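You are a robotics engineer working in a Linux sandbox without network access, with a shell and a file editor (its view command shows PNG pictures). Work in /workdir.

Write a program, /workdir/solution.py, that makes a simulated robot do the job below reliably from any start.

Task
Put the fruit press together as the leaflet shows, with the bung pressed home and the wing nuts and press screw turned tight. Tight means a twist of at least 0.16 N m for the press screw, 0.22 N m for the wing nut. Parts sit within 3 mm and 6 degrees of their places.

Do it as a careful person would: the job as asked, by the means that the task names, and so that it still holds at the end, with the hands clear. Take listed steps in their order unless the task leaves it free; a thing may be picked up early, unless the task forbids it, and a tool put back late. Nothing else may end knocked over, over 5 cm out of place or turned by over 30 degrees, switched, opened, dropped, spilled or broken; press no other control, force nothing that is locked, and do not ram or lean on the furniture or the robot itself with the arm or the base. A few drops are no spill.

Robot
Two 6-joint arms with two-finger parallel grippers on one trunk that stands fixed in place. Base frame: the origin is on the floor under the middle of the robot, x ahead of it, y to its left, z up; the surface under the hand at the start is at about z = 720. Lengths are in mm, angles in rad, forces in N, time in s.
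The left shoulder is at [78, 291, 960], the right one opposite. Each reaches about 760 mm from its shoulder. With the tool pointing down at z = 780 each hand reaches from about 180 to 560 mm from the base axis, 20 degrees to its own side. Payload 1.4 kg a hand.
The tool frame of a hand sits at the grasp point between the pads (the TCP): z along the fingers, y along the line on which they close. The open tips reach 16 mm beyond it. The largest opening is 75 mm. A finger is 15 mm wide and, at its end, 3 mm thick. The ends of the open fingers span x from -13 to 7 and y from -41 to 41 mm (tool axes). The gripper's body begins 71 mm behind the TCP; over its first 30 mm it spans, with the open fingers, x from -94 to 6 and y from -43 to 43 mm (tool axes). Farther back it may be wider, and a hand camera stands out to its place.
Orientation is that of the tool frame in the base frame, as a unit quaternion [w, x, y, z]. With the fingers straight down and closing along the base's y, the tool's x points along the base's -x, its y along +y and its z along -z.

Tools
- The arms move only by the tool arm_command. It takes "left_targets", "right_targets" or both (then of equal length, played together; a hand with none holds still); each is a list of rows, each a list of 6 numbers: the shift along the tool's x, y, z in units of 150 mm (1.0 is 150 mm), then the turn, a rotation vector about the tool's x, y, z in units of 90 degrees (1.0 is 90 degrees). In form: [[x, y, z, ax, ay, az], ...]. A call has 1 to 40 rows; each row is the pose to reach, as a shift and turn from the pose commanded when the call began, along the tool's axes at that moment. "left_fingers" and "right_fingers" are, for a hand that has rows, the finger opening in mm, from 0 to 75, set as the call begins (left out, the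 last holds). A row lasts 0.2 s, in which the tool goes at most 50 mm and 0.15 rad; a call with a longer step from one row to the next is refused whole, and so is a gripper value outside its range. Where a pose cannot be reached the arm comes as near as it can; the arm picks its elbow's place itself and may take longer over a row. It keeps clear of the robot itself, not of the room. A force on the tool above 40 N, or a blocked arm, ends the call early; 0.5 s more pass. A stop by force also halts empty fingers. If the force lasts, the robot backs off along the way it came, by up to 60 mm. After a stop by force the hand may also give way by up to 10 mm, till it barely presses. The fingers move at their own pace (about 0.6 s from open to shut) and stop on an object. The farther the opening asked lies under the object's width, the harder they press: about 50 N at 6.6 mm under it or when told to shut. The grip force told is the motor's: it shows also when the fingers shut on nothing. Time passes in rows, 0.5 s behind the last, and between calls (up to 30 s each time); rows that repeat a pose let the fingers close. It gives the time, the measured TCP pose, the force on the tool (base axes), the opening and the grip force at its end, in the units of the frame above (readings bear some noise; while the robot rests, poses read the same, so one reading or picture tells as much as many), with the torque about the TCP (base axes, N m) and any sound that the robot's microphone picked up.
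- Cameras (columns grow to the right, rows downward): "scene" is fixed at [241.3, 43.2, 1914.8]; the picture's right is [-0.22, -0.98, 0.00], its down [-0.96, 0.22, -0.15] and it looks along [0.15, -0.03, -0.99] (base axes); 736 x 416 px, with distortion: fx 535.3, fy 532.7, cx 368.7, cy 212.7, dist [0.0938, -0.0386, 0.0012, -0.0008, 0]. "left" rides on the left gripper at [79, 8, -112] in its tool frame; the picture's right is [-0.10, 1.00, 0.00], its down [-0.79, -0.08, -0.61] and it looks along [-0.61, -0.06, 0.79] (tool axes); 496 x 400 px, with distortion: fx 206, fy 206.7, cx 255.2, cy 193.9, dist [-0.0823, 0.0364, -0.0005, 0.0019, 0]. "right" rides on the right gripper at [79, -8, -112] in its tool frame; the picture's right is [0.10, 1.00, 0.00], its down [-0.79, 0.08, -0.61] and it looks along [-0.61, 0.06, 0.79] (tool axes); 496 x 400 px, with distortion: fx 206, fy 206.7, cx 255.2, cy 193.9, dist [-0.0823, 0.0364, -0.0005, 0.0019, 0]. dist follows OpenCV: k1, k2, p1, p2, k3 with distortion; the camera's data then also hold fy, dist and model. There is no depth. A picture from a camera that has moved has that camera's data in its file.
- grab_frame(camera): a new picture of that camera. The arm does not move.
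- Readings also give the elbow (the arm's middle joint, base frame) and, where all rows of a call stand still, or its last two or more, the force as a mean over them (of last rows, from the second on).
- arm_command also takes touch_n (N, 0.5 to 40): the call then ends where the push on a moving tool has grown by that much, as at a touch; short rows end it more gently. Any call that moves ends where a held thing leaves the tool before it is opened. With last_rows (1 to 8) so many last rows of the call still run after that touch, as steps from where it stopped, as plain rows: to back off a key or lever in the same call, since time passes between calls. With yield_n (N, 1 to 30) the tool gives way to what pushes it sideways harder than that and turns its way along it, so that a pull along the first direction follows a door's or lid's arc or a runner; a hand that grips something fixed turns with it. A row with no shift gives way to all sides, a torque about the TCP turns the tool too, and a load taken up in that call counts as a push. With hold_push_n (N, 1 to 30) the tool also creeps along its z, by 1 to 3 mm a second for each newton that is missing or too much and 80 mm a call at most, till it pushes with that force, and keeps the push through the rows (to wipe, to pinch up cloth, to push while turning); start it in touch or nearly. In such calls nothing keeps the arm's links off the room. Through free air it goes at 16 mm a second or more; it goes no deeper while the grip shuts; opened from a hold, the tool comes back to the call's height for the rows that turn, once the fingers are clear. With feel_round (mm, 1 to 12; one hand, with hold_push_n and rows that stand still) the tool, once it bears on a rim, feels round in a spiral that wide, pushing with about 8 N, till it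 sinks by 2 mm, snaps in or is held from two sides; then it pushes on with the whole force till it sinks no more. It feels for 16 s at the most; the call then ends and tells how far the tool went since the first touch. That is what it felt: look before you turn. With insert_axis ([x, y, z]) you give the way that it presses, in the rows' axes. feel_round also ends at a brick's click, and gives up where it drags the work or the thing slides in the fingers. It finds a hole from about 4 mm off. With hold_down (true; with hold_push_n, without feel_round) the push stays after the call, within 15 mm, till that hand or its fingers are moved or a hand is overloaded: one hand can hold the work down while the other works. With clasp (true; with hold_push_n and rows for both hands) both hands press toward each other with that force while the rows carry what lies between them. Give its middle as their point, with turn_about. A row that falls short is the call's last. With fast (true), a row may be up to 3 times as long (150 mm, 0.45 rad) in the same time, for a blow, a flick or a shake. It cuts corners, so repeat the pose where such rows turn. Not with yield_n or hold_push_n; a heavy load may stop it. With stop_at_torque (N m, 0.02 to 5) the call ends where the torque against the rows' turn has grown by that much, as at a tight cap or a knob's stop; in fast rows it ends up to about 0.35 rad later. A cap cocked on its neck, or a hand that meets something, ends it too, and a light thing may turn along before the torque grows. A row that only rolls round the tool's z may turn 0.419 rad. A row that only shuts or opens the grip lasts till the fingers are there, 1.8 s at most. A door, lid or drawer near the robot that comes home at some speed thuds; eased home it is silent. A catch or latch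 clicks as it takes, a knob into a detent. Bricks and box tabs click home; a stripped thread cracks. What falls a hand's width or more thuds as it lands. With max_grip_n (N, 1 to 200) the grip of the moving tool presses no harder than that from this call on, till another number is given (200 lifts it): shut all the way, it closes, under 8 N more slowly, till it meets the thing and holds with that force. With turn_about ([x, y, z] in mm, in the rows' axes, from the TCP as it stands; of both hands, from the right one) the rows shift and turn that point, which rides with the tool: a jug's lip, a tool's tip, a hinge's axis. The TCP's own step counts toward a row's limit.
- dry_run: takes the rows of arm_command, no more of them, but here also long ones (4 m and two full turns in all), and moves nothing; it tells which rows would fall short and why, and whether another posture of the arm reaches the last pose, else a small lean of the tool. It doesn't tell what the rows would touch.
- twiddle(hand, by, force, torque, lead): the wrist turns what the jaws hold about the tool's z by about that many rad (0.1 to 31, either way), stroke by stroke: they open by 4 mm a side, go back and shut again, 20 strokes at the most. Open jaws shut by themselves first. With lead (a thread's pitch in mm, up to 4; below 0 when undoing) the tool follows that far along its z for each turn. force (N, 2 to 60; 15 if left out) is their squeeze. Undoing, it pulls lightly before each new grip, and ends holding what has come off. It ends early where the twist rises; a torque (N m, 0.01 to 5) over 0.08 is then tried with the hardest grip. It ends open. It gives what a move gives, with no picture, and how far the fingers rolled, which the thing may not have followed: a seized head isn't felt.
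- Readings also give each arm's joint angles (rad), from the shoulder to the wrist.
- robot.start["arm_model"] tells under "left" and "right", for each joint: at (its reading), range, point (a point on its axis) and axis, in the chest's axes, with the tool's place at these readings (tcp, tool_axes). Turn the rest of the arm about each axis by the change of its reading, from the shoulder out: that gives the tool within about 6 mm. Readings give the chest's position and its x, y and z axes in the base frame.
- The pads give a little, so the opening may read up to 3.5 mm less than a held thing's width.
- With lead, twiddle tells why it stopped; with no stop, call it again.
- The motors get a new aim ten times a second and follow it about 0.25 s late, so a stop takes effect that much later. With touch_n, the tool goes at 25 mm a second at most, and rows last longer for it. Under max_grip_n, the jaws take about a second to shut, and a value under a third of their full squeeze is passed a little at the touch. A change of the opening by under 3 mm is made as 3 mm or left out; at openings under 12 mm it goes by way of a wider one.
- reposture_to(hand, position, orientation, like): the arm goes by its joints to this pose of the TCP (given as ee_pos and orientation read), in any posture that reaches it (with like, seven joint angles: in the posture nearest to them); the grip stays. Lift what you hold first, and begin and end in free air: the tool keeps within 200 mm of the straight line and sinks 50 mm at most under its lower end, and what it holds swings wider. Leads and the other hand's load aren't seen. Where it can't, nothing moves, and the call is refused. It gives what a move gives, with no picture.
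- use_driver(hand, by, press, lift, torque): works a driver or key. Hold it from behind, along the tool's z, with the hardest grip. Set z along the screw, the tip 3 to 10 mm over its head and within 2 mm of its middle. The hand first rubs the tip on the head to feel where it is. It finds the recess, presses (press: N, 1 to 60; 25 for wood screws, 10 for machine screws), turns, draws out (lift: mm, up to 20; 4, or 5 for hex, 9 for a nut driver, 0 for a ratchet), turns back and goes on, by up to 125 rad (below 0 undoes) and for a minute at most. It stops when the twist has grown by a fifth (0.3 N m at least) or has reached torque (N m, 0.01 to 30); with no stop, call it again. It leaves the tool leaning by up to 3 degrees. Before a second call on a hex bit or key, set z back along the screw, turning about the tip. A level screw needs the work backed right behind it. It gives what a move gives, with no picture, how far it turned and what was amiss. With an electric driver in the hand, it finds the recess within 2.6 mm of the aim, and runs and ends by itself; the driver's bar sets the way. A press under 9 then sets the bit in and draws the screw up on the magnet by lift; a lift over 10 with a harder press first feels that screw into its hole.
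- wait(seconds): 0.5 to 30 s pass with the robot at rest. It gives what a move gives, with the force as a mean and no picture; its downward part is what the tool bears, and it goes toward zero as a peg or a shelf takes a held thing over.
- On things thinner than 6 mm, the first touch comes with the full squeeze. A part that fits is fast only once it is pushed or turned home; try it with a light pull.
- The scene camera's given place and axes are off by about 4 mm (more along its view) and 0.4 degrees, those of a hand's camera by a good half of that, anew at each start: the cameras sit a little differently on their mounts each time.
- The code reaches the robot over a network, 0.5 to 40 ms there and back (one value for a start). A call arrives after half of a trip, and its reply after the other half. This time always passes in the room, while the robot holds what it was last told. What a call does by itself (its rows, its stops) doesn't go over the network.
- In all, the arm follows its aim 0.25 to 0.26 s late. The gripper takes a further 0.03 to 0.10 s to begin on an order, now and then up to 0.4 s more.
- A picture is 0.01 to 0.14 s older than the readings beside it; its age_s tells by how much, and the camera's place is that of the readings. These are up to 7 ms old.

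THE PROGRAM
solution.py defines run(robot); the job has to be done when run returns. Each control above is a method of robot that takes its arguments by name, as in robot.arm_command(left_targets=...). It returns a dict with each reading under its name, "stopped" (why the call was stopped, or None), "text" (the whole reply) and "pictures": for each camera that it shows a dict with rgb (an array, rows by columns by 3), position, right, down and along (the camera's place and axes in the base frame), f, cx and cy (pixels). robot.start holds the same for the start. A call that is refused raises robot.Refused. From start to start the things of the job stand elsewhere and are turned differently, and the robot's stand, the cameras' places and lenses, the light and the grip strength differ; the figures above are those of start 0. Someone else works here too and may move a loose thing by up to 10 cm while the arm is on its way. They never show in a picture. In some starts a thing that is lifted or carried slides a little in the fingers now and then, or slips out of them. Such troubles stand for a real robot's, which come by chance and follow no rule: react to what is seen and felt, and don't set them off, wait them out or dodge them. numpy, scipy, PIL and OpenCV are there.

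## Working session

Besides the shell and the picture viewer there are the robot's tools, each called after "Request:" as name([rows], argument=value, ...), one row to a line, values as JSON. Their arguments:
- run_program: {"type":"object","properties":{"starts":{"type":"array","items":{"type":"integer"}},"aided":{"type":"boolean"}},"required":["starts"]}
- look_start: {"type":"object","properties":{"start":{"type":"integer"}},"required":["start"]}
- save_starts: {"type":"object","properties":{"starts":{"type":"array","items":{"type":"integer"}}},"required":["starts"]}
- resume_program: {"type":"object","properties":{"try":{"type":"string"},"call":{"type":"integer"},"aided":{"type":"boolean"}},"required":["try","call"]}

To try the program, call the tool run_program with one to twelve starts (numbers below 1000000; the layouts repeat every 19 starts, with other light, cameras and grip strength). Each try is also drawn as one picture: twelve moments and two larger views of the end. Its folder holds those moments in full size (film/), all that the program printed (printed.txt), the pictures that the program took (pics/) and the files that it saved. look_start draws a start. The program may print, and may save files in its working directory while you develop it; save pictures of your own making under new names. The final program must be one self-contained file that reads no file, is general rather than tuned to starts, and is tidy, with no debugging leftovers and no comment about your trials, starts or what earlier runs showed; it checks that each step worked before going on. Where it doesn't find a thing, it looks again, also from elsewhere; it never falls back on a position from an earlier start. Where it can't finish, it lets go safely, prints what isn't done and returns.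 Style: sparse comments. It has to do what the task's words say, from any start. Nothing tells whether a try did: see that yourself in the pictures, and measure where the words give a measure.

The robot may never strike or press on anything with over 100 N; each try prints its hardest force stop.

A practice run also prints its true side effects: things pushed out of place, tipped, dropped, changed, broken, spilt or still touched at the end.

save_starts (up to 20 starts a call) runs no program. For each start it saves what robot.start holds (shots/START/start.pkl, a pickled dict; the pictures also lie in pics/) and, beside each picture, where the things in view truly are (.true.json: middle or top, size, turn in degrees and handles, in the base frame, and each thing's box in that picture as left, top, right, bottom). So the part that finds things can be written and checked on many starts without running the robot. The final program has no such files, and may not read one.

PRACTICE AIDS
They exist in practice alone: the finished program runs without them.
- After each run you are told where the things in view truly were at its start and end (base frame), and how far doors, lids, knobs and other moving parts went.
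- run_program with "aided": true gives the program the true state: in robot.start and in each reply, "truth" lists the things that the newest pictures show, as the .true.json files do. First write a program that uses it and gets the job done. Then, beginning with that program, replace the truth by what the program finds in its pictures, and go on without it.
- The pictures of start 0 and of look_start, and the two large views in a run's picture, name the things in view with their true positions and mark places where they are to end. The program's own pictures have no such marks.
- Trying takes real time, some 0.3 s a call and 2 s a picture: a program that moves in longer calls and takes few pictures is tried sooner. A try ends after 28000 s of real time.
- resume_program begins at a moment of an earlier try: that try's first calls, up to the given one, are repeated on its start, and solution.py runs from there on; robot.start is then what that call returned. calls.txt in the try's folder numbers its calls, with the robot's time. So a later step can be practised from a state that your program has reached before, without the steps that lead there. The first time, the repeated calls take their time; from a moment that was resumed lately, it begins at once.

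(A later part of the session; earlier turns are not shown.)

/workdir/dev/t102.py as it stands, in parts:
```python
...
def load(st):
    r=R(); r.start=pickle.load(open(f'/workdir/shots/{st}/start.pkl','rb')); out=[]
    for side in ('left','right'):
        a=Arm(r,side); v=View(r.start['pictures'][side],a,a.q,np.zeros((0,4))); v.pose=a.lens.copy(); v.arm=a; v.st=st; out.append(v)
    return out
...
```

Request:
run_program(starts=[93,94,95,96,97,98])

```text
start 93: the program ran to its end; ended at 1890 s after 1129 calls; force stops 0; side effects: none; picture: runs/084_start93/film.png
truly, at the start (base frame, mm): strainer disc middle [385.0, 473.0, 730.0], turned -127.0 degrees; basket cage middle [527.0, 245.0, 756.0], turned 131.0 degrees; stave middle [496.0, -132.0, 773.0], turned 0.0 degrees; stave middle [496.0, -174.0, 773.0], turned 0.0 degrees; stave middle [496.0, -216.0, 773.0], turned 0.0 degrees; stave middle [496.0, -258.0, 773.0], turned 0.0 degrees; stave middle [540.0, -132.0, 773.0], turned 0.0 degrees; stave middle [540.0, -174.0, 773.0], turned 0.0 degrees; stave middle [540.0, -216.0, 773.0], turned 0.0 degrees; stave middle [540.0, -258.0, 773.0], turned 0.0 degrees; stave middle [584.0, -132.0, 773.0], turned 0.0 degrees; stave middle [584.0, -174.0, 773.0], turned 0.0 degrees; stave middle [584.0, -216.0, 773.0], turned 0.0 degrees; stave middle [584.0, -258.0, 773.0], turned 0.0 degrees; press ram middle [347.0, 201.0, 764.0], turned -1.0 degrees; cross beam middle [367.0, 12.0, 733.0], turned -85.0 degrees
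truly, at the end (base frame, mm): strainer disc middle [495.0, 60.0, 756.0], turned -119.0 degrees; basket cage middle [495.0, 60.0, 782.0], turned 90.0 degrees; stave middle [481.0, 6.0, 795.0], turned -105.0 degrees; stave middle [510.0, 114.0, 795.0], turned -105.0 degrees; stave middle [441.0, 75.0, 795.0], turned -15.0 degrees; stave middle [510.0, 6.0, 795.0], turned -75.0 degrees; stave middle [549.0, 46.0, 795.0], turned -15.0 degrees; stave middle [481.0, 114.0, 795.0], turned -75.0 degrees; stave middle [535.0, 20.0, 795.0], turned -44.0 degrees; stave middle [456.0, 99.0, 795.0], turned -45.0 degrees; stave middle [535.0, 100.0, 795.0], turned 45.0 degrees; stave middle [456.0, 21.0, 795.0], turned 45.0 degrees; stave middle [549.0, 75.0, 795.0], turned 15.0 degrees; stave middle [441.0, 46.0, 795.0], turned 15.0 degrees; press ram middle [495.0, 61.0, 810.0], turned 2.0 degrees; cross beam middle [495.0, 59.0, 887.0], turned -90.0 degrees
The press is put together.

start 94: the program ran to its end; ended at 1901 s after 1133 calls; force stops 0; side effects: none; picture: runs/084_start94/film.png
truly, at the start (base frame, mm): strainer disc middle [320.0, 338.0, 730.0], turned -144.0 degrees; basket cage middle [515.0, 285.0, 756.0], turned -147.0 degrees; stave middle [496.0, -232.0, 773.0], turned 0.0 degrees; stave middle [496.0, -274.0, 773.0], turned 0.0 degrees; stave middle [496.0, -316.0, 773.0], turned 0.0 degrees; stave middle [496.0, -358.0, 773.0], turned 0.0 degrees; stave middle [540.0, -232.0, 773.0], turned 0.0 degrees; stave middle [540.0, -274.0, 773.0], turned 0.0 degrees; stave middle [540.0, -316.0, 773.0], turned 0.0 degrees; stave middle [540.0, -358.0, 773.0], turned 0.0 degrees; stave middle [584.0, -232.0, 773.0], turned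 0.0 degrees; stave middle [584.0, -274.0, 773.0], turned 0.0 degrees; stave middle [584.0, -316.0, 773.0], turned 0.0 degrees; stave middle [584.0, -358.0, 773.0], turned 0.0 degrees; press ram middle [341.0, 142.0, 764.0], turned -6.0 degrees; cross beam middle [367.0, -157.0, 733.0], turned 87.0 degrees
truly, at the end (base frame, mm): strainer disc middle [496.0, -40.0, 756.0], turned -149.0 degrees; basket cage middle [495.0, -40.0, 782.0], turned 90.0 degrees; stave middle [509.0, 15.0, 795.0], turned -106.0 degrees; stave middle [481.0, -94.0, 795.0], turned 75.0 degrees; stave middle [441.0, -55.0, 795.0], turned -164.0 degrees; stave middle [481.0, 14.0, 795.0], turned -75.0 degrees; stave middle [535.0, -79.0, 795.0], turned -45.0 degrees; stave middle [455.0, -1.0, 795.0], turned 135.0 degrees; stave middle [510.0, -94.0, 795.0], turned 105.0 degrees; stave middle [535.0, 0.0, 795.0], turned 45.0 degrees; stave middle [441.0, -26.0, 795.0], turned -15.0 degrees; stave middle [455.0, -80.0, 795.0], turned 45.0 degrees; stave middle [549.0, -26.0, 795.0], turned 15.0 degrees; press ram middle [496.0, -41.0, 810.0], turned 16.0 degrees; cross beam middle [495.0, -39.0, 887.0], turned 90.0 degrees; wing nut middle [495.0, -140.0, 900.0], turned 8.0 degrees
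The press is put together.

start 95: the program ran to its end; ended at 1870 s after 1114 calls; force stops 0; side effects: none; picture: runs/084_start95/film.png
truly, at the start (base frame, mm): strainer disc middle [441.0, 482.0, 730.0], turned 161.0 degrees; basket cage middle [520.0, 337.0, 756.0], turned -175.0 degrees; stave middle [496.0, -82.0, 773.0], turned 0.0 degrees; stave middle [496.0, -124.0, 773.0], turned 0.0 degrees; stave middle [496.0, -166.0, 773.0], turned 0.0 degrees; stave middle [496.0, -208.0, 773.0], turned 0.0 degrees; stave middle [540.0, -82.0, 773.0], turned 0.0 degrees; stave middle [540.0, -124.0, 773.0], turned 0.0 degrees; stave middle [540.0, -166.0, 773.0], turned 0.0 degrees; stave middle [540.0, -208.0, 773.0], turned 0.0 degrees; stave middle [584.0, -82.0, 773.0], turned 0.0 degrees; stave middle [584.0, -124.0, 773.0], turned 0.0 degrees; stave middle [584.0, -166.0, 773.0], turned 0.0 degrees; stave middle [584.0, -208.0, 773.0], turned 0.0 degrees; press ram middle [365.0, 327.0, 764.0], turned 0.0 degrees; cross beam middle [363.0, 99.0, 733.0], turned -90.0 degrees
truly, at the end (base frame, mm): basket cage middle [495.0, 110.0, 782.0], turned 90.0 degrees; stave middle [535.0, 150.0, 795.0], turned 45.0 degrees; stave middle [480.0, 56.0, 795.0], turned -105.0 degrees; stave middle [549.0, 95.0, 795.0], turned -15.0 degrees; stave middle [441.0, 124.0, 795.0], turned -16.0 degrees; stave middle [549.0, 124.0, 795.0], turned 15.0 degrees; stave middle [510.0, 164.0, 795.0], turned 76.0 degrees; stave middle [480.0, 164.0, 795.0], turned -75.0 degrees; stave middle [509.0, 56.0, 795.0], turned -75.0 degrees; stave middle [455.0, 70.0, 795.0], turned 45.0 degrees; stave middle [441.0, 96.0, 795.0], turned 15.0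 degrees; stave middle [534.0, 70.0, 795.0], turned -45.0 degrees; stave middle [455.0, 149.0, 795.0], turned -45.0 degrees; press ram middle [494.0, 110.0, 810.0], turned -6.0 degrees; cross beam middle [495.0, 109.0, 887.0], turned 90.0 degrees; wing nut middle [495.0, 210.0, 900.0], turned 140.0 degrees
The press is put together.

start 96: the program ran to its end; ended at 1834 s after 1147 calls; force stops 0; side effects: none; picture: runs/084_start96/film.png
truly, at the start (base frame, mm): strainer disc middle [347.0, 308.0, 730.0], turned 49.0 degrees; basket cage middle [499.0, 201.0, 756.0], turned -90.0 degrees; stave middle [496.0, -232.0, 773.0], turned 0.0 degrees; stave middle [496.0, -274.0, 773.0], turned 0.0 degrees; stave middle [496.0, -316.0, 773.0], turned 0.0 degrees; stave middle [496.0, -358.0, 773.0], turned 0.0 degrees; stave middle [540.0, -232.0, 773.0], turned 0.0 degrees; stave middle [540.0, -274.0, 773.0], turned 0.0 degrees; stave middle [540.0, -316.0, 773.0], turned 0.0 degrees; stave middle [540.0, -358.0, 773.0], turned 0.0 degrees; stave middle [584.0, -232.0, 773.0], turned 0.0 degrees; stave middle [584.0, -274.0, 773.0], turned 0.0 degrees; stave middle [584.0, -316.0, 773.0], turned 0.0 degrees; stave middle [584.0, -358.0, 773.0], turned 0.0 degrees; press ram middle [335.0, 114.0, 764.0], turned -90.0 degrees; cross beam middle [409.0, -171.0, 733.0], turned -65.0 degrees
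truly, at the end (base frame, mm): strainer disc middle [496.0, -40.0, 756.0], turned -74.0 degrees; basket cage middle [495.0, -40.0, 782.0], turned -90.0 degrees; stave middle [509.0, 14.0, 795.0], turned -105.0 degrees; stave middle [480.0, 14.0, 795.0], turned 105.0 degrees; stave middle [510.0, -94.0, 795.0], turned 105.0 degrees; stave middle [481.0, -94.0, 795.0], turned 76.0 degrees; stave middle [549.0, -54.0, 795.0], turned -15.0 degrees; stave middle [441.0, -26.0, 795.0], turned -15.0 degrees; stave middle [456.0, 0.0, 795.0], turned 134.0 degrees; stave middle [534.0, -80.0, 795.0], turned -45.0 degrees; stave middle [535.0, 0.0, 795.0], turned 45.0 degrees; stave middle [456.0, -80.0, 795.0], turned 45.0 degrees; stave middle [441.0, -55.0, 795.0], turned 15.0 degrees; stave middle [549.0, -26.0, 795.0], turned 15.0 degrees; press ram middle [495.0, -41.0, 810.0], turned -94.0 degrees; cross beam middle [495.0, -39.0, 887.0], turned 90.0 degrees
The press is put together.

start 97: the program ran to its end; ended at 1882 s after 1136 calls; force stops 0; side effects: none; picture: runs/084_start97/film.png
truly, at the start (base frame, mm): strainer disc middle [354.0, 331.0, 730.0], turned -166.0 degrees; basket cage middle [514.0, 386.0, 756.0], turned -174.0 degrees; stave middle [496.0, -132.0, 773.0], turned 0.0 degrees; stave middle [496.0, -174.0, 773.0], turned 0.0 degrees; stave middle [496.0, -216.0, 773.0], turned 0.0 degrees; stave middle [496.0, -258.0, 773.0], turned 0.0 degrees; stave middle [540.0, -132.0, 773.0], turned 0.0 degrees; stave middle [540.0, -174.0, 773.0], turned 0.0 degrees; stave middle [540.0, -216.0, 773.0], turned 0.0 degrees; stave middle [540.0, -258.0, 773.0], turned 0.0 degrees; stave middle [584.0, -132.0, 773.0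], turned 0.0 degrees; stave middle [584.0, -174.0, 773.0], turned 0.0 degrees; stave middle [584.0, -216.0, 773.0], turned 0.0 degrees; stave middle [584.0, -258.0, 773.0], turned 0.0 degrees; press ram middle [403.0, 135.0, 764.0], turned 87.0 degrees; cross beam middle [283.0, 48.0, 733.0], turned -88.0 degrees
truly, at the end (base frame, mm): strainer disc middle [495.0, 60.0, 756.0], turned -166.0 degrees; basket cage middle [495.0, 60.0, 782.0], turned -90.0 degrees; stave middle [480.0, 6.0, 795.0], turned -105.0 degrees; stave middle [509.0, 114.0, 795.0], turned -105.0 degrees; stave middle [549.0, 45.0, 795.0], turned -15.0 degrees; stave middle [441.0, 75.0, 795.0], turned -15.0 degrees; stave middle [510.0, 6.0, 795.0], turned -75.0 degrees; stave middle [481.0, 114.0, 795.0], turned -75.0 degrees; stave middle [535.0, 20.0, 795.0], turned -45.0 degrees; stave middle [456.0, 100.0, 795.0], turned -45.0 degrees; stave middle [535.0, 100.0, 795.0], turned 45.0 degrees; stave middle [455.0, 20.0, 795.0], turned 45.0 degrees; stave middle [549.0, 74.0, 795.0], turned 15.0 degrees; stave middle [441.0, 46.0, 795.0], turned 15.0 degrees; press ram middle [495.0, 59.0, 810.0], turned 91.0 degrees; cross beam middle [495.0, 59.0, 887.0], turned -90.0 degrees
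The press is put together.

start 98: the program ran to its end; ended at 1802 s after 1087 calls; force stops 0; side effects: none; picture: runs/084_start98/film.png
truly, at the start (base frame, mm): strainer disc middle [330.0, 464.0, 730.0], turned 4.0 degrees; basket cage middle [523.0, 385.0, 756.0], turned -17.0 degrees; stave middle [496.0, -82.0, 773.0], turned 0.0 degrees; stave middle [496.0, -124.0, 773.0], turned 0.0 degrees; stave middle [496.0, -166.0, 773.0], turned 0.0 degrees; stave middle [496.0, -208.0, 773.0], turned 0.0 degrees; stave middle [540.0, -82.0, 773.0], turned 0.0 degrees; stave middle [540.0, -124.0, 773.0], turned 0.0 degrees; stave middle [540.0, -166.0, 773.0], turned 0.0 degrees; stave middle [540.0, -208.0, 773.0], turned 0.0 degrees; stave middle [584.0, -82.0, 773.0], turned 0.0 degrees; stave middle [584.0, -124.0, 773.0], turned 0.0 degrees; stave middle [584.0, -166.0, 773.0], turned 0.0 degrees; stave middle [584.0, -208.0, 773.0], turned 0.0 degrees; press ram middle [356.0, 288.0, 764.0], turned -97.0 degrees; cross beam middle [311.0, 62.0, 733.0], turned 83.0 degrees
truly, at the end (base frame, mm): basket cage middle [495.0, 110.0, 782.0], turned -90.0 degrees; stave middle [535.0, 149.0, 795.0], turned 45.0 degrees; stave middle [481.0, 56.0, 795.0], turned -105.0 degrees; stave middle [441.0, 124.0, 795.0], turned -14.0 degrees; stave middle [549.0, 124.0, 795.0], turned 15.0 degrees; stave middle [509.0, 164.0, 795.0], turned 75.0 degrees; stave middle [481.0, 163.0, 795.0], turned -75.0 degrees; stave middle [510.0, 55.0, 795.0], turned -75.0 degrees; stave middle [455.0, 70.0, 795.0], turned 45.0 degrees; stave middle [441.0, 95.0, 795.0], turned 15.0 degrees; stave middle [534.0, 69.0, 795.0], turned -45.0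 degrees; stave middle [455.0, 150.0, 795.0], turned -45.0 degrees; press ram middle [494.0, 111.0, 810.0], turned -98.0 degrees; cross beam middle [495.0, 109.0, 887.0], turned 90.0 degrees; wing nut middle [495.0, 10.0, 900.0], turned 176.0 degrees; wing nut middle [495.0, 210.0, 900.0], turned 5.0 degrees
The press is put together.
```

```bash
cd /workdir; cat dev/ends.py; python3 dev/ends.py 84; for s in 93 94 95 96 97 98; do echo $s $(grep -c reposture runs/084_start$s/calls.txt); done; ls runs/084_start94 runs/084_start94/film
```

```text
import sys, glob
from PIL import Image, ImageDraw
dirs = sorted(glob.glob(f'/workdir/runs/{sys.argv[1]}_start*'))
out = Image.new('RGB', (640 * 3, 400 * ((len(dirs) + 2) // 3)))
for k, d in enumerate(dirs):
    im = Image.open(d + '/film.png').convert('RGB').crop((0, 600, 640, 1000))
    ImageDraw.Draw(im).text((4, 4), d.split('/')[-1], fill=(255, 255, 0))
    out.paste(im, (640 * (k % 3), 400 * (k // 3)))
out.save('/workdir/tmp/a.png')
93 0
94 0
95 4
96 0
97 0
98 0
runs/084_start94:
calls.txt
film
film.png
pics
printed.txt
solution.py

runs/084_start94/film:
00_0s.png
01_75s.png
02_113s.png
03_190s.png
04_299s.png
05_465s.png
06_641s.png
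07_883s.png
08_1091s.png
09_1348s.png
10_1575s.png
11_1901s.pngTraceback (most recent call last):
    fh = fp.fileno()
         ^^^^^^^^^
AttributeError: '_idat' object has no attribute 'fileno'

During handling of the above exception, another exception occurred:

Traceback (most recent call last):
  File "/workdir/dev/ends.py", line 9, in <module>
    out.save('/workdir/tmp/a.png')
    ~~~~~~~~^^^^^^^^^^^^^^^^^^^^^^
ValueError: cannot write empty image
```

View /workdir/tmp/a.png

```bash
cd /workdir && cat > dev/ends2.py <<'E'
import sys, glob, cv2, numpy as np, json
ims=[]
for d in sorted(sum((glob.glob(f'/workdir/runs/{r}_start*') for r in sys.argv[1:]),[])):
    fs=sorted(glob.glob(d+'/pics/*.png'),key=lambda f:int(f.split('/')[-1].split('_')[0]))
    a=cv2.imread(sorted(glob.glob(d+'/film/*.png'))[-1]); b=cv2.imread(fs[-1])[::-1,::-1]
    a=cv2.resize(a,(640,360)); b=cv2.resize(b,(446,360))
    im=np.hstack([a,b]).copy(); cv2.putText(im,d.split('/')[-1],(4,20),0,.7,(0,255,255),2); ims.append(im)
if len(ims)%2: ims.append(ims[0]*0)
cv2.imwrite('/workdir/tmp/a.png',np.vstack([np.hstack(ims[i:i+2]) for i in range(0,len(ims),2)]))
E
python3 dev/ends2.py 084
```

```text
(no output)
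```

View /workdir/tmp/a.png

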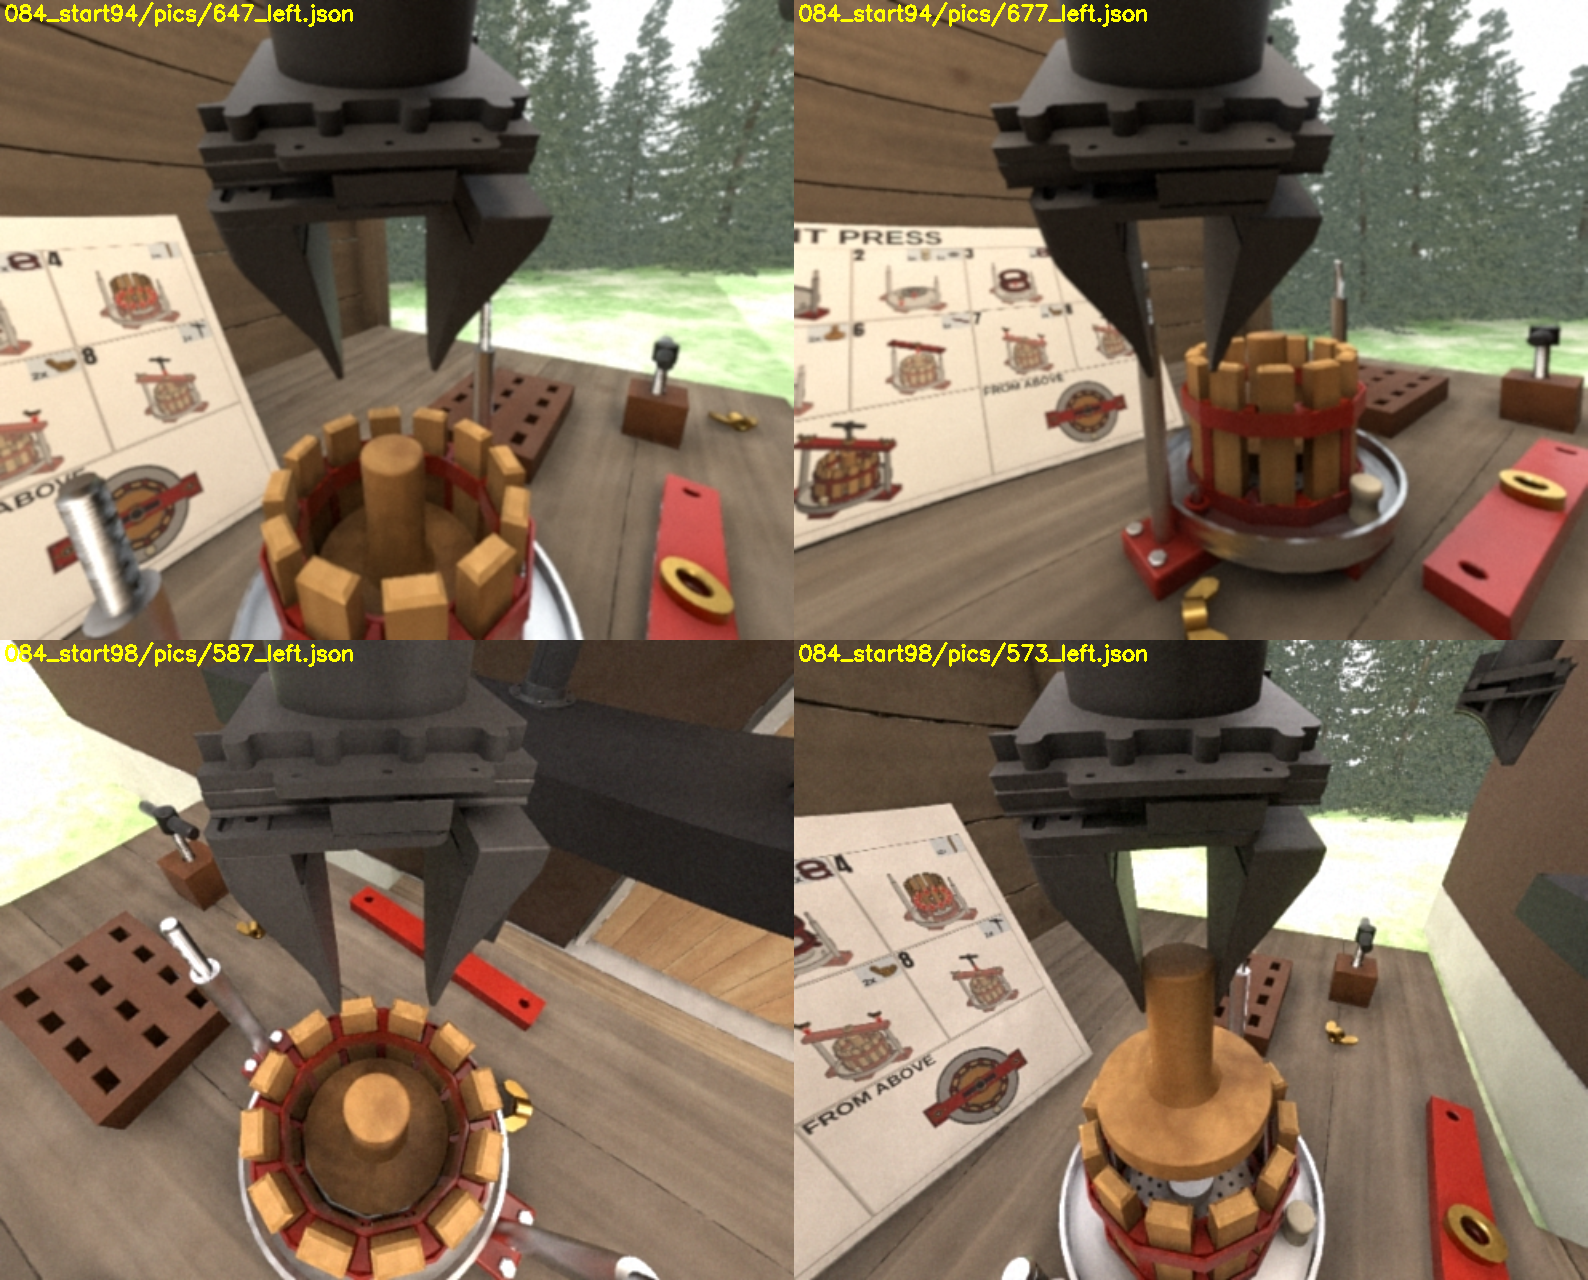

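```bash
cd /workdir && cmp solution.py tmp/final_084.py && echo same; cat > dev/tops.py <<'E'
import sys, glob, cv2, numpy as np, json
ims=[]
for d in sys.argv[1:]:
    base=np.array([495,{94:-40,98:110}.get(int(d.split('start')[1]),0) if len(d.split(':'))<2 else 0,845.])
    d='/workdir/runs/'+d; c=[]
    fs=sorted(glob.glob(d+'/pics/*_[lr]*.json'),key=lambda f:int(f.split('/')[-1].split('_')[0]))
    for k,f in enumerate(fs):
        j=json.load(open(f)); v=np.array(j['position'])-base; r=np.linalg.norm(v)
        loc=-v@np.array([j['right'],j['down'],j['along']]).T
        if k>0.55*len(fs) and loc[2]/r>.9 and r<260: c.append((v[2]/r,f))
    for _,f in sorted(c)[::-1][:2]:
        im=cv2.resize(cv2.imread(f[:-5]+'.png')[::-1,::-1],None,fx=1.6,fy=1.6); cv2.putText(im,f.split('runs/')[1],(4,20),0,.7,(0,255,255),2); ims.append(im)
cv2.imwrite('/workdir/tmp/a.png',np.vstack([np.hstack(ims[i:i+2]) for i in range(0,len(ims),2)]))
E
python3 dev/tops.py 084_start94 084_start98
```

```text
same
```

View /workdir/tmp/a.png

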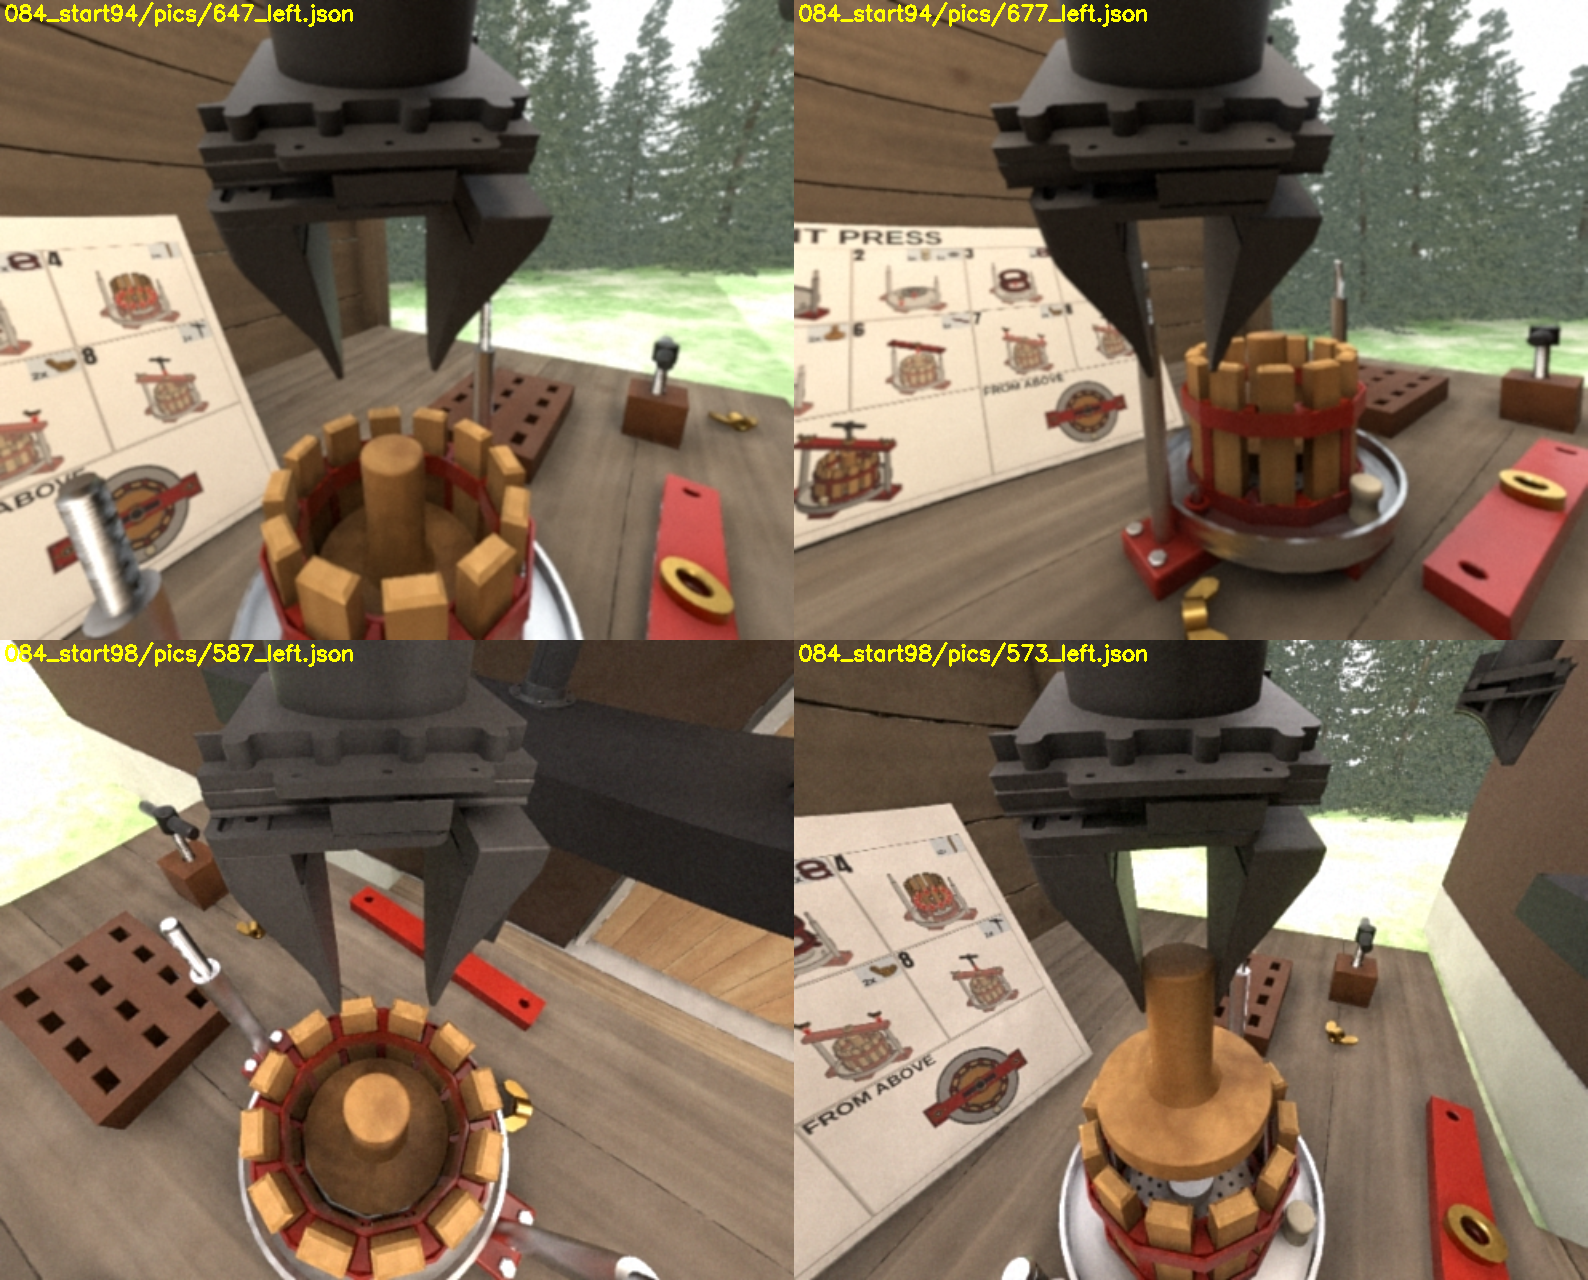

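Request:
run_program(starts=[99,100,101,102,103,104])

```text
start 99: the program ran to its end; ended at 1873 s after 1147 calls; force stops 0; side effects: none; picture: runs/085_start99/film.png
truly, at the start (base frame, mm): strainer disc middle [349.0, 371.0, 730.0], turned -91.0 degrees; basket cage middle [533.0, 215.0, 756.0], turned 143.0 degrees; stave middle [496.0, -182.0, 773.0], turned 0.0 degrees; stave middle [496.0, -224.0, 773.0], turned 0.0 degrees; stave middle [496.0, -266.0, 773.0], turned 0.0 degrees; stave middle [496.0, -308.0, 773.0], turned 0.0 degrees; stave middle [540.0, -182.0, 773.0], turned 0.0 degrees; stave middle [540.0, -224.0, 773.0], turned 0.0 degrees; stave middle [540.0, -266.0, 773.0], turned 0.0 degrees; stave middle [540.0, -308.0, 773.0], turned 0.0 degrees; stave middle [584.0, -182.0, 773.0], turned 0.0 degrees; stave middle [584.0, -224.0, 773.0], turned 0.0 degrees; stave middle [584.0, -266.0, 773.0], turned 0.0 degrees; stave middle [584.0, -308.0, 773.0], turned 0.0 degrees; press ram middle [346.0, 218.0, 764.0], turned -96.0 degrees; cross beam middle [343.0, 1.0, 733.0], turned -74.0 degrees
truly, at the end (base frame, mm): strainer disc middle [495.0, 11.0, 756.0], turned -89.0 degrees; basket cage middle [495.0, 10.0, 782.0], turned 90.0 degrees; stave middle [510.0, 64.0, 795.0], turned -105.0 degrees; stave middle [481.0, -44.0, 795.0], turned -105.0 degrees; stave middle [456.0, 50.0, 795.0], turned -45.0 degrees; stave middle [535.0, -30.0, 795.0], turned -45.0 degrees; stave middle [549.0, -5.0, 795.0], turned -15.0 degrees; stave middle [441.0, 25.0, 795.0], turned -15.0 degrees; stave middle [481.0, 64.0, 795.0], turned -75.0 degrees; stave middle [509.0, -44.0, 795.0], turned -75.0 degrees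; stave middle [535.0, 49.0, 795.0], turned 45.0 degrees; stave middle [455.0, -29.0, 795.0], turned 45.0 degrees; stave middle [549.0, 24.0, 795.0], turned 15.0 degrees; stave middle [441.0, -4.0, 795.0], turned 15.0 degrees; press ram middle [495.0, 9.0, 810.0], turned -91.0 degrees; cross beam middle [495.0, 9.0, 887.0], turned -90.0 degrees
The press is put together.

start 100: the program ran to its end; ended at 2983 s after 1473 calls; force stops 0; side effects: cider nut on the floor; picture: runs/085_start100/film.png
truly, at the start (base frame, mm): strainer disc middle [430.0, 418.0, 730.0], turned -109.0 degrees; basket cage middle [547.0, 212.0, 756.0], turned -69.0 degrees; stave middle [496.0, -182.0, 773.0], turned 0.0 degrees; stave middle [496.0, -224.0, 773.0], turned 0.0 degrees; stave middle [496.0, -266.0, 773.0], turned 0.0 degrees; stave middle [496.0, -308.0, 773.0], turned 0.0 degrees; stave middle [540.0, -182.0, 773.0], turned 0.0 degrees; stave middle [540.0, -224.0, 773.0], turned 0.0 degrees; stave middle [540.0, -266.0, 773.0], turned 0.0 degrees; stave middle [540.0, -308.0, 773.0], turned 0.0 degrees; stave middle [584.0, -182.0, 773.0], turned 0.0 degrees; stave middle [584.0, -224.0, 773.0], turned 0.0 degrees; stave middle [584.0, -266.0, 773.0], turned 0.0 degrees; stave middle [584.0, -308.0, 773.0], turned 0.0 degrees; press ram middle [373.0, 242.0, 764.0], turned 11.0 degrees; cross beam middle [382.0, 51.0, 733.0], turned -112.0 degrees
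truly, at the end (base frame, mm): strainer disc middle [495.0, 10.0, 756.0], turned -109.0 degrees; basket cage middle [495.0, 10.0, 782.0], turned -90.0 degrees; stave middle [481.0, -44.0, 795.0], turned -105.0 degrees; stave middle [509.0, 64.0, 795.0], turned -105.0 degrees; stave middle [441.0, 24.0, 795.0], turned -15.0 degrees; stave middle [480.0, 64.0, 795.0], turned 105.0 degrees; stave middle [549.0, -4.0, 795.0], turned -15.0 degrees; stave middle [510.0, -44.0, 795.0], turned -75.0 degrees; stave middle [535.0, -29.0, 795.0], turned -45.0 degrees; stave middle [456.0, 50.0, 795.0], turned -45.0 degrees; stave middle [534.0, 50.0, 795.0], turned 45.0 degrees; stave middle [455.0, -30.0, 795.0], turned 45.0 degrees; stave middle [549.0, 25.0, 795.0], turned 15.0 degrees; stave middle [441.0, -5.0, 795.0], turned 15.0 degrees; press ram middle [495.0, 10.0, 810.0], turned 13.0 degrees; cross beam middle [382.0, 51.0, 733.0], turned -112.0 degrees
Stopped, as the wing nut was not found. Not done: cross beam, wing nuts, press screw.

start 101: the program ran to its end; ended at 1860 s after 1112 calls; force stops 0; side effects: none; picture: runs/085_start101/film.png
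truly, at the start (base frame, mm): strainer disc middle [378.0, 423.0, 730.0], turned 137.0 degrees; basket cage middle [536.0, 230.0, 756.0], turned 7.0 degrees; stave middle [496.0, -182.0, 773.0], turned 0.0 degrees; stave middle [496.0, -224.0, 773.0], turned 0.0 degrees; stave middle [496.0, -266.0, 773.0], turned 0.0 degrees; stave middle [496.0, -308.0, 773.0], turned 0.0 degrees; stave middle [540.0, -182.0, 773.0], turned 0.0 degrees; stave middle [540.0, -224.0, 773.0], turned 0.0 degrees; stave middle [540.0, -266.0, 773.0], turned 0.0 degrees; stave middle [540.0, -308.0, 773.0], turned 0.0 degrees; stave middle [584.0, -182.0, 773.0], turned 0.0 degrees; stave middle [584.0, -224.0, 773.0], turned 0.0 degrees; stave middle [584.0, -266.0, 773.0], turned 0.0 degrees; stave middle [584.0, -308.0, 773.0], turned 0.0 degrees; press ram middle [372.0, 222.0, 764.0], turned -110.0 degrees; cross beam middle [322.0, -2.0, 733.0], turned -76.0 degrees
truly, at the end (base frame, mm): strainer disc middle [495.0, 11.0, 756.0], turned 139.0 degrees; basket cage middle [495.0, 10.0, 782.0], turned 90.0 degrees; stave middle [509.0, 64.0, 795.0], turned -105.0 degrees; stave middle [480.0, -44.0, 795.0], turned -105.0 degrees; stave middle [441.0, 24.0, 795.0], turned -15.0 degrees; stave middle [481.0, 64.0, 795.0], turned -75.0 degrees; stave middle [549.0, -4.0, 795.0], turned -15.0 degrees; stave middle [510.0, -44.0, 795.0], turned -75.0 degrees; stave middle [535.0, -31.0, 795.0], turned -45.0 degrees; stave middle [456.0, 50.0, 795.0], turned -45.0 degrees; stave middle [535.0, 50.0, 795.0], turned 45.0 degrees; stave middle [456.0, -30.0, 795.0], turned 45.0 degrees; stave middle [549.0, 25.0, 795.0], turned 15.0 degrees; stave middle [441.0, -5.0, 795.0],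 turned 15.0 degrees; press ram middle [496.0, 11.0, 810.0], turned -108.0 degrees; cross beam middle [494.0, 10.0, 887.0], turned -90.0 degrees
The press is put together.

start 102: the program ran to its end; ended at 2332 s after 1332 calls; force stops 0; side effects: none; picture: runs/085_start102/film.png
truly, at the start (base frame, mm): strainer disc middle [360.0, 425.0, 730.0], turned 169.0 degrees; basket cage middle [525.0, 307.0, 756.0], turned 66.0 degrees; stave middle [496.0, -132.0, 773.0], turned 0.0 degrees; stave middle [496.0, -174.0, 773.0], turned 0.0 degrees; stave middle [496.0, -216.0, 773.0], turned 0.0 degrees; stave middle [496.0, -258.0, 773.0], turned 0.0 degrees; stave middle [540.0, -132.0, 773.0], turned 0.0 degrees; stave middle [540.0, -174.0, 773.0], turned 0.0 degrees; stave middle [540.0, -216.0, 773.0], turned 0.0 degrees; stave middle [540.0, -258.0, 773.0], turned 0.0 degrees; stave middle [584.0, -132.0, 773.0], turned 0.0 degrees; stave middle [584.0, -174.0, 773.0], turned 0.0 degrees; stave middle [584.0, -216.0, 773.0], turned 0.0 degrees; stave middle [584.0, -258.0, 773.0], turned 0.0 degrees; press ram middle [329.0, 251.0, 764.0], turned -89.0 degrees; cross beam middle [373.0, 54.0, 733.0], turned -68.0 degrees
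truly, at the end (base frame, mm): strainer disc middle [494.0, 60.0, 756.0], turned 167.0 degrees; basket cage middle [495.0, 60.0, 782.0], turned 90.0 degrees; stave middle [481.0, 6.0, 795.0], turned -105.0 degrees; stave middle [441.0, 74.0, 795.0], turned -15.0 degrees; stave middle [509.0, 5.0, 795.0], turned -75.0 degrees; stave middle [481.0, 114.0, 795.0], turned -76.0 degrees; stave middle [456.0, 99.0, 795.0], turned -45.0 degrees; stave middle [535.0, 99.0, 795.0], turned 45.0 degrees; stave middle [456.0, 20.0, 795.0], turned 45.0 degrees; stave middle [549.0, 74.0, 795.0], turned 15.0 degrees; stave middle [441.0, 45.0, 795.0], turned 15.0 degrees; press ram middle [496.0, 61.0, 810.0], turned -93.0 degrees; cross beam middle [495.0, 59.0, 887.0], turned -90.0 degrees; wing nut middle [495.0, -40.0, 900.0], turned -18.0 degrees; press screw middle [391.0, -269.0, 775.0], turned -84.0 degrees; drain bung middle [419.0, 60.0, 755.0], turned -153.0 degrees
Stopped, as no way to take the press screw. Not done: press screw.

start 103: the program ran to its end; ended at 2030 s after 1225 calls; force stops 0; side effects: none; picture: runs/085_start103/film.png
truly, at the start (base frame, mm): strainer disc middle [352.0, 483.0, 730.0], turned 44.0 degrees; basket cage middle [507.0, 410.0, 756.0], turned -90.0 degrees; stave middle [496.0, -82.0, 773.0], turned 0.0 degrees; stave middle [496.0, -124.0, 773.0], turned 0.0 degrees; stave middle [496.0, -166.0, 773.0], turned 0.0 degrees; stave middle [496.0, -208.0, 773.0], turned 0.0 degrees; stave middle [540.0, -82.0, 773.0], turned 0.0 degrees; stave middle [540.0, -124.0, 773.0], turned 0.0 degrees; stave middle [540.0, -166.0, 773.0], turned 0.0 degrees; stave middle [540.0, -208.0, 773.0], turned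 0.0 degrees; stave middle [584.0, -82.0, 773.0], turned 0.0 degrees; stave middle [584.0, -124.0, 773.0], turned 0.0 degrees; stave middle [584.0, -166.0, 773.0], turned 0.0 degrees; stave middle [584.0, -208.0, 773.0], turned 0.0 degrees; press ram middle [350.0, 304.0, 764.0], turned 17.0 degrees; cross beam middle [337.0, 115.0, 733.0], turned -87.0 degrees
truly, at the end (base frame, mm): basket cage middle [495.0, 110.0, 782.0], turned -90.0 degrees; stave middle [535.0, 150.0, 795.0], turned 45.0 degrees; stave middle [480.0, 56.0, 795.0], turned -105.0 degrees; stave middle [549.0, 95.0, 795.0], turned -15.0 degrees; stave middle [441.0, 124.0, 795.0], turned -15.0 degrees; stave middle [549.0, 125.0, 795.0], turned 15.0 degrees; stave middle [510.0, 164.0, 795.0], turned 75.0 degrees; stave middle [481.0, 164.0, 795.0], turned 105.0 degrees; stave middle [509.0, 56.0, 795.0], turned -75.0 degrees; stave middle [456.0, 70.0, 795.0], turned 45.0 degrees; stave middle [441.0, 95.0, 795.0], turned 15.0 degrees; stave middle [534.0, 70.0, 795.0], turned -45.0 degrees; stave middle [456.0, 149.0, 795.0], turned -45.0 degrees; press ram middle [495.0, 110.0, 810.0], turned 18.0 degrees; cross beam middle [495.0, 109.0, 887.0], turned -90.0 degrees; wing nut middle [495.0, 10.0, 900.0], turned -4.0 degrees
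The press is put together.

start 104: the program ran to its end; ended at 1836 s after 1145 calls; force stops 0; side effects: none; picture: runs/085_start104/film.png
truly, at the start (base frame, mm): strainer disc middle [357.0, 316.0, 730.0], turned -2.0 degrees; basket cage middle [542.0, 191.0, 756.0], turned -117.0 degrees; stave middle [496.0, -232.0, 773.0], turned 0.0 degrees; stave middle [496.0, -274.0, 773.0], turned 0.0 degrees; stave middle [496.0, -316.0, 773.0], turned 0.0 degrees; stave middle [496.0, -358.0, 773.0], turned 0.0 degrees; stave middle [540.0, -232.0, 773.0], turned 0.0 degrees; stave middle [540.0, -274.0, 773.0], turned 0.0 degrees; stave middle [540.0, -316.0, 773.0], turned 0.0 degrees; stave middle [540.0, -358.0, 773.0], turned 0.0 degrees; stave middle [584.0, -232.0, 773.0], turned 0.0 degrees; stave middle [584.0, -274.0, 773.0], turned 0.0 degrees; stave middle [584.0, -316.0, 773.0], turned 0.0 degrees; stave middle [584.0, -358.0, 773.0], turned 0.0 degrees; press ram middle [355.0, 144.0, 764.0], turned 142.0 degrees; cross beam middle [354.0, -90.0, 733.0], turned -82.0 degrees
truly, at the end (base frame, mm): strainer disc middle [496.0, -40.0, 756.0], turned 1.0 degrees; basket cage middle [495.0, -41.0, 782.0], turned -90.0 degrees; stave middle [509.0, 14.0, 795.0], turned -105.0 degrees; stave middle [549.0, -55.0, 795.0], turned -15.0 degrees; stave middle [440.0, -26.0, 795.0], turned 165.0 degrees; stave middle [480.0, -94.0, 795.0], turned 75.0 degrees; stave middle [480.0, 14.0, 795.0], turned 105.0 degrees; stave middle [510.0, -95.0, 795.0], turned -75.0 degrees; stave middle [456.0, -1.0, 795.0], turned -46.0 degrees; stave middle [534.0, -81.0, 795.0], turned -45.0 degrees; stave middle [534.0, -1.0, 795.0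], turned 45.0 degrees; stave middle [455.0, -80.0, 795.0], turned 45.0 degrees; stave middle [441.0, -55.0, 795.0], turned 16.0 degrees; stave middle [549.0, -26.0, 795.0], turned 15.0 degrees; press ram middle [495.0, -41.0, 810.0], turned 145.0 degrees; cross beam middle [495.0, -40.0, 887.0], turned -90.0 degrees
The press is put together.
```

```bash
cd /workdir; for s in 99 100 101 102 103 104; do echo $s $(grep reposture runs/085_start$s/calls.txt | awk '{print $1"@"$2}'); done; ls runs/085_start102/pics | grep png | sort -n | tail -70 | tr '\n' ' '
```

```text
99
100 112@217.5 114@219.3 565@941.7 567@943.5 618@1042.4 620@1044.2 687@1171.6 689@1173.4
101 585@939.3 587@941.0
102
103 646@1079.3 648@1081.1 696@1170.0 698@1171.8
104
1259_left.png 1261_left.png 1263_left.png 1265_left.png 1268_right.png 1270_right.png 1272_right.png 1274_right.png 1275_left.png 1276_scene.png 1278_right.png 1280_right.png 1282_right.png 1284_right.png 1286_right.png 1287_right.png 1289_right.png 1290_right.png 1292_right.png 1293_right.png 1295_right.png 1296_right.png 1298_right.png 1300_right.png 1302_right.png 1303_right.png 1304_left.png 1305_scene.png 1307_right.png 1309_right.png 1311_right.png 1313_right.png 1314_right.png 1316_right.png 1317_right.png 1318_left.png 1319_scene.png 1321_right.png 1323_right.png 1326_left.png 1329_right.png 1331_right.png 1334_left.png 1336_left.png 1339_right.png 1341_right.png 1343_right.png 1346_left.png 1349_right.png 1351_right.png 1354_left.png 1355_left.png 1356_right.png 1357_scene.png 1360_right.png 1362_right.png 1364_right.png 1366_right.png 1368_right.png 1370_right.png 1372_right.png 1374_right.png 1377_left.png 1379_left.png 1382_right.png 1384_right.png 1387_left.png 1390_right.png 1391_right.png 1393_right.png 
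```

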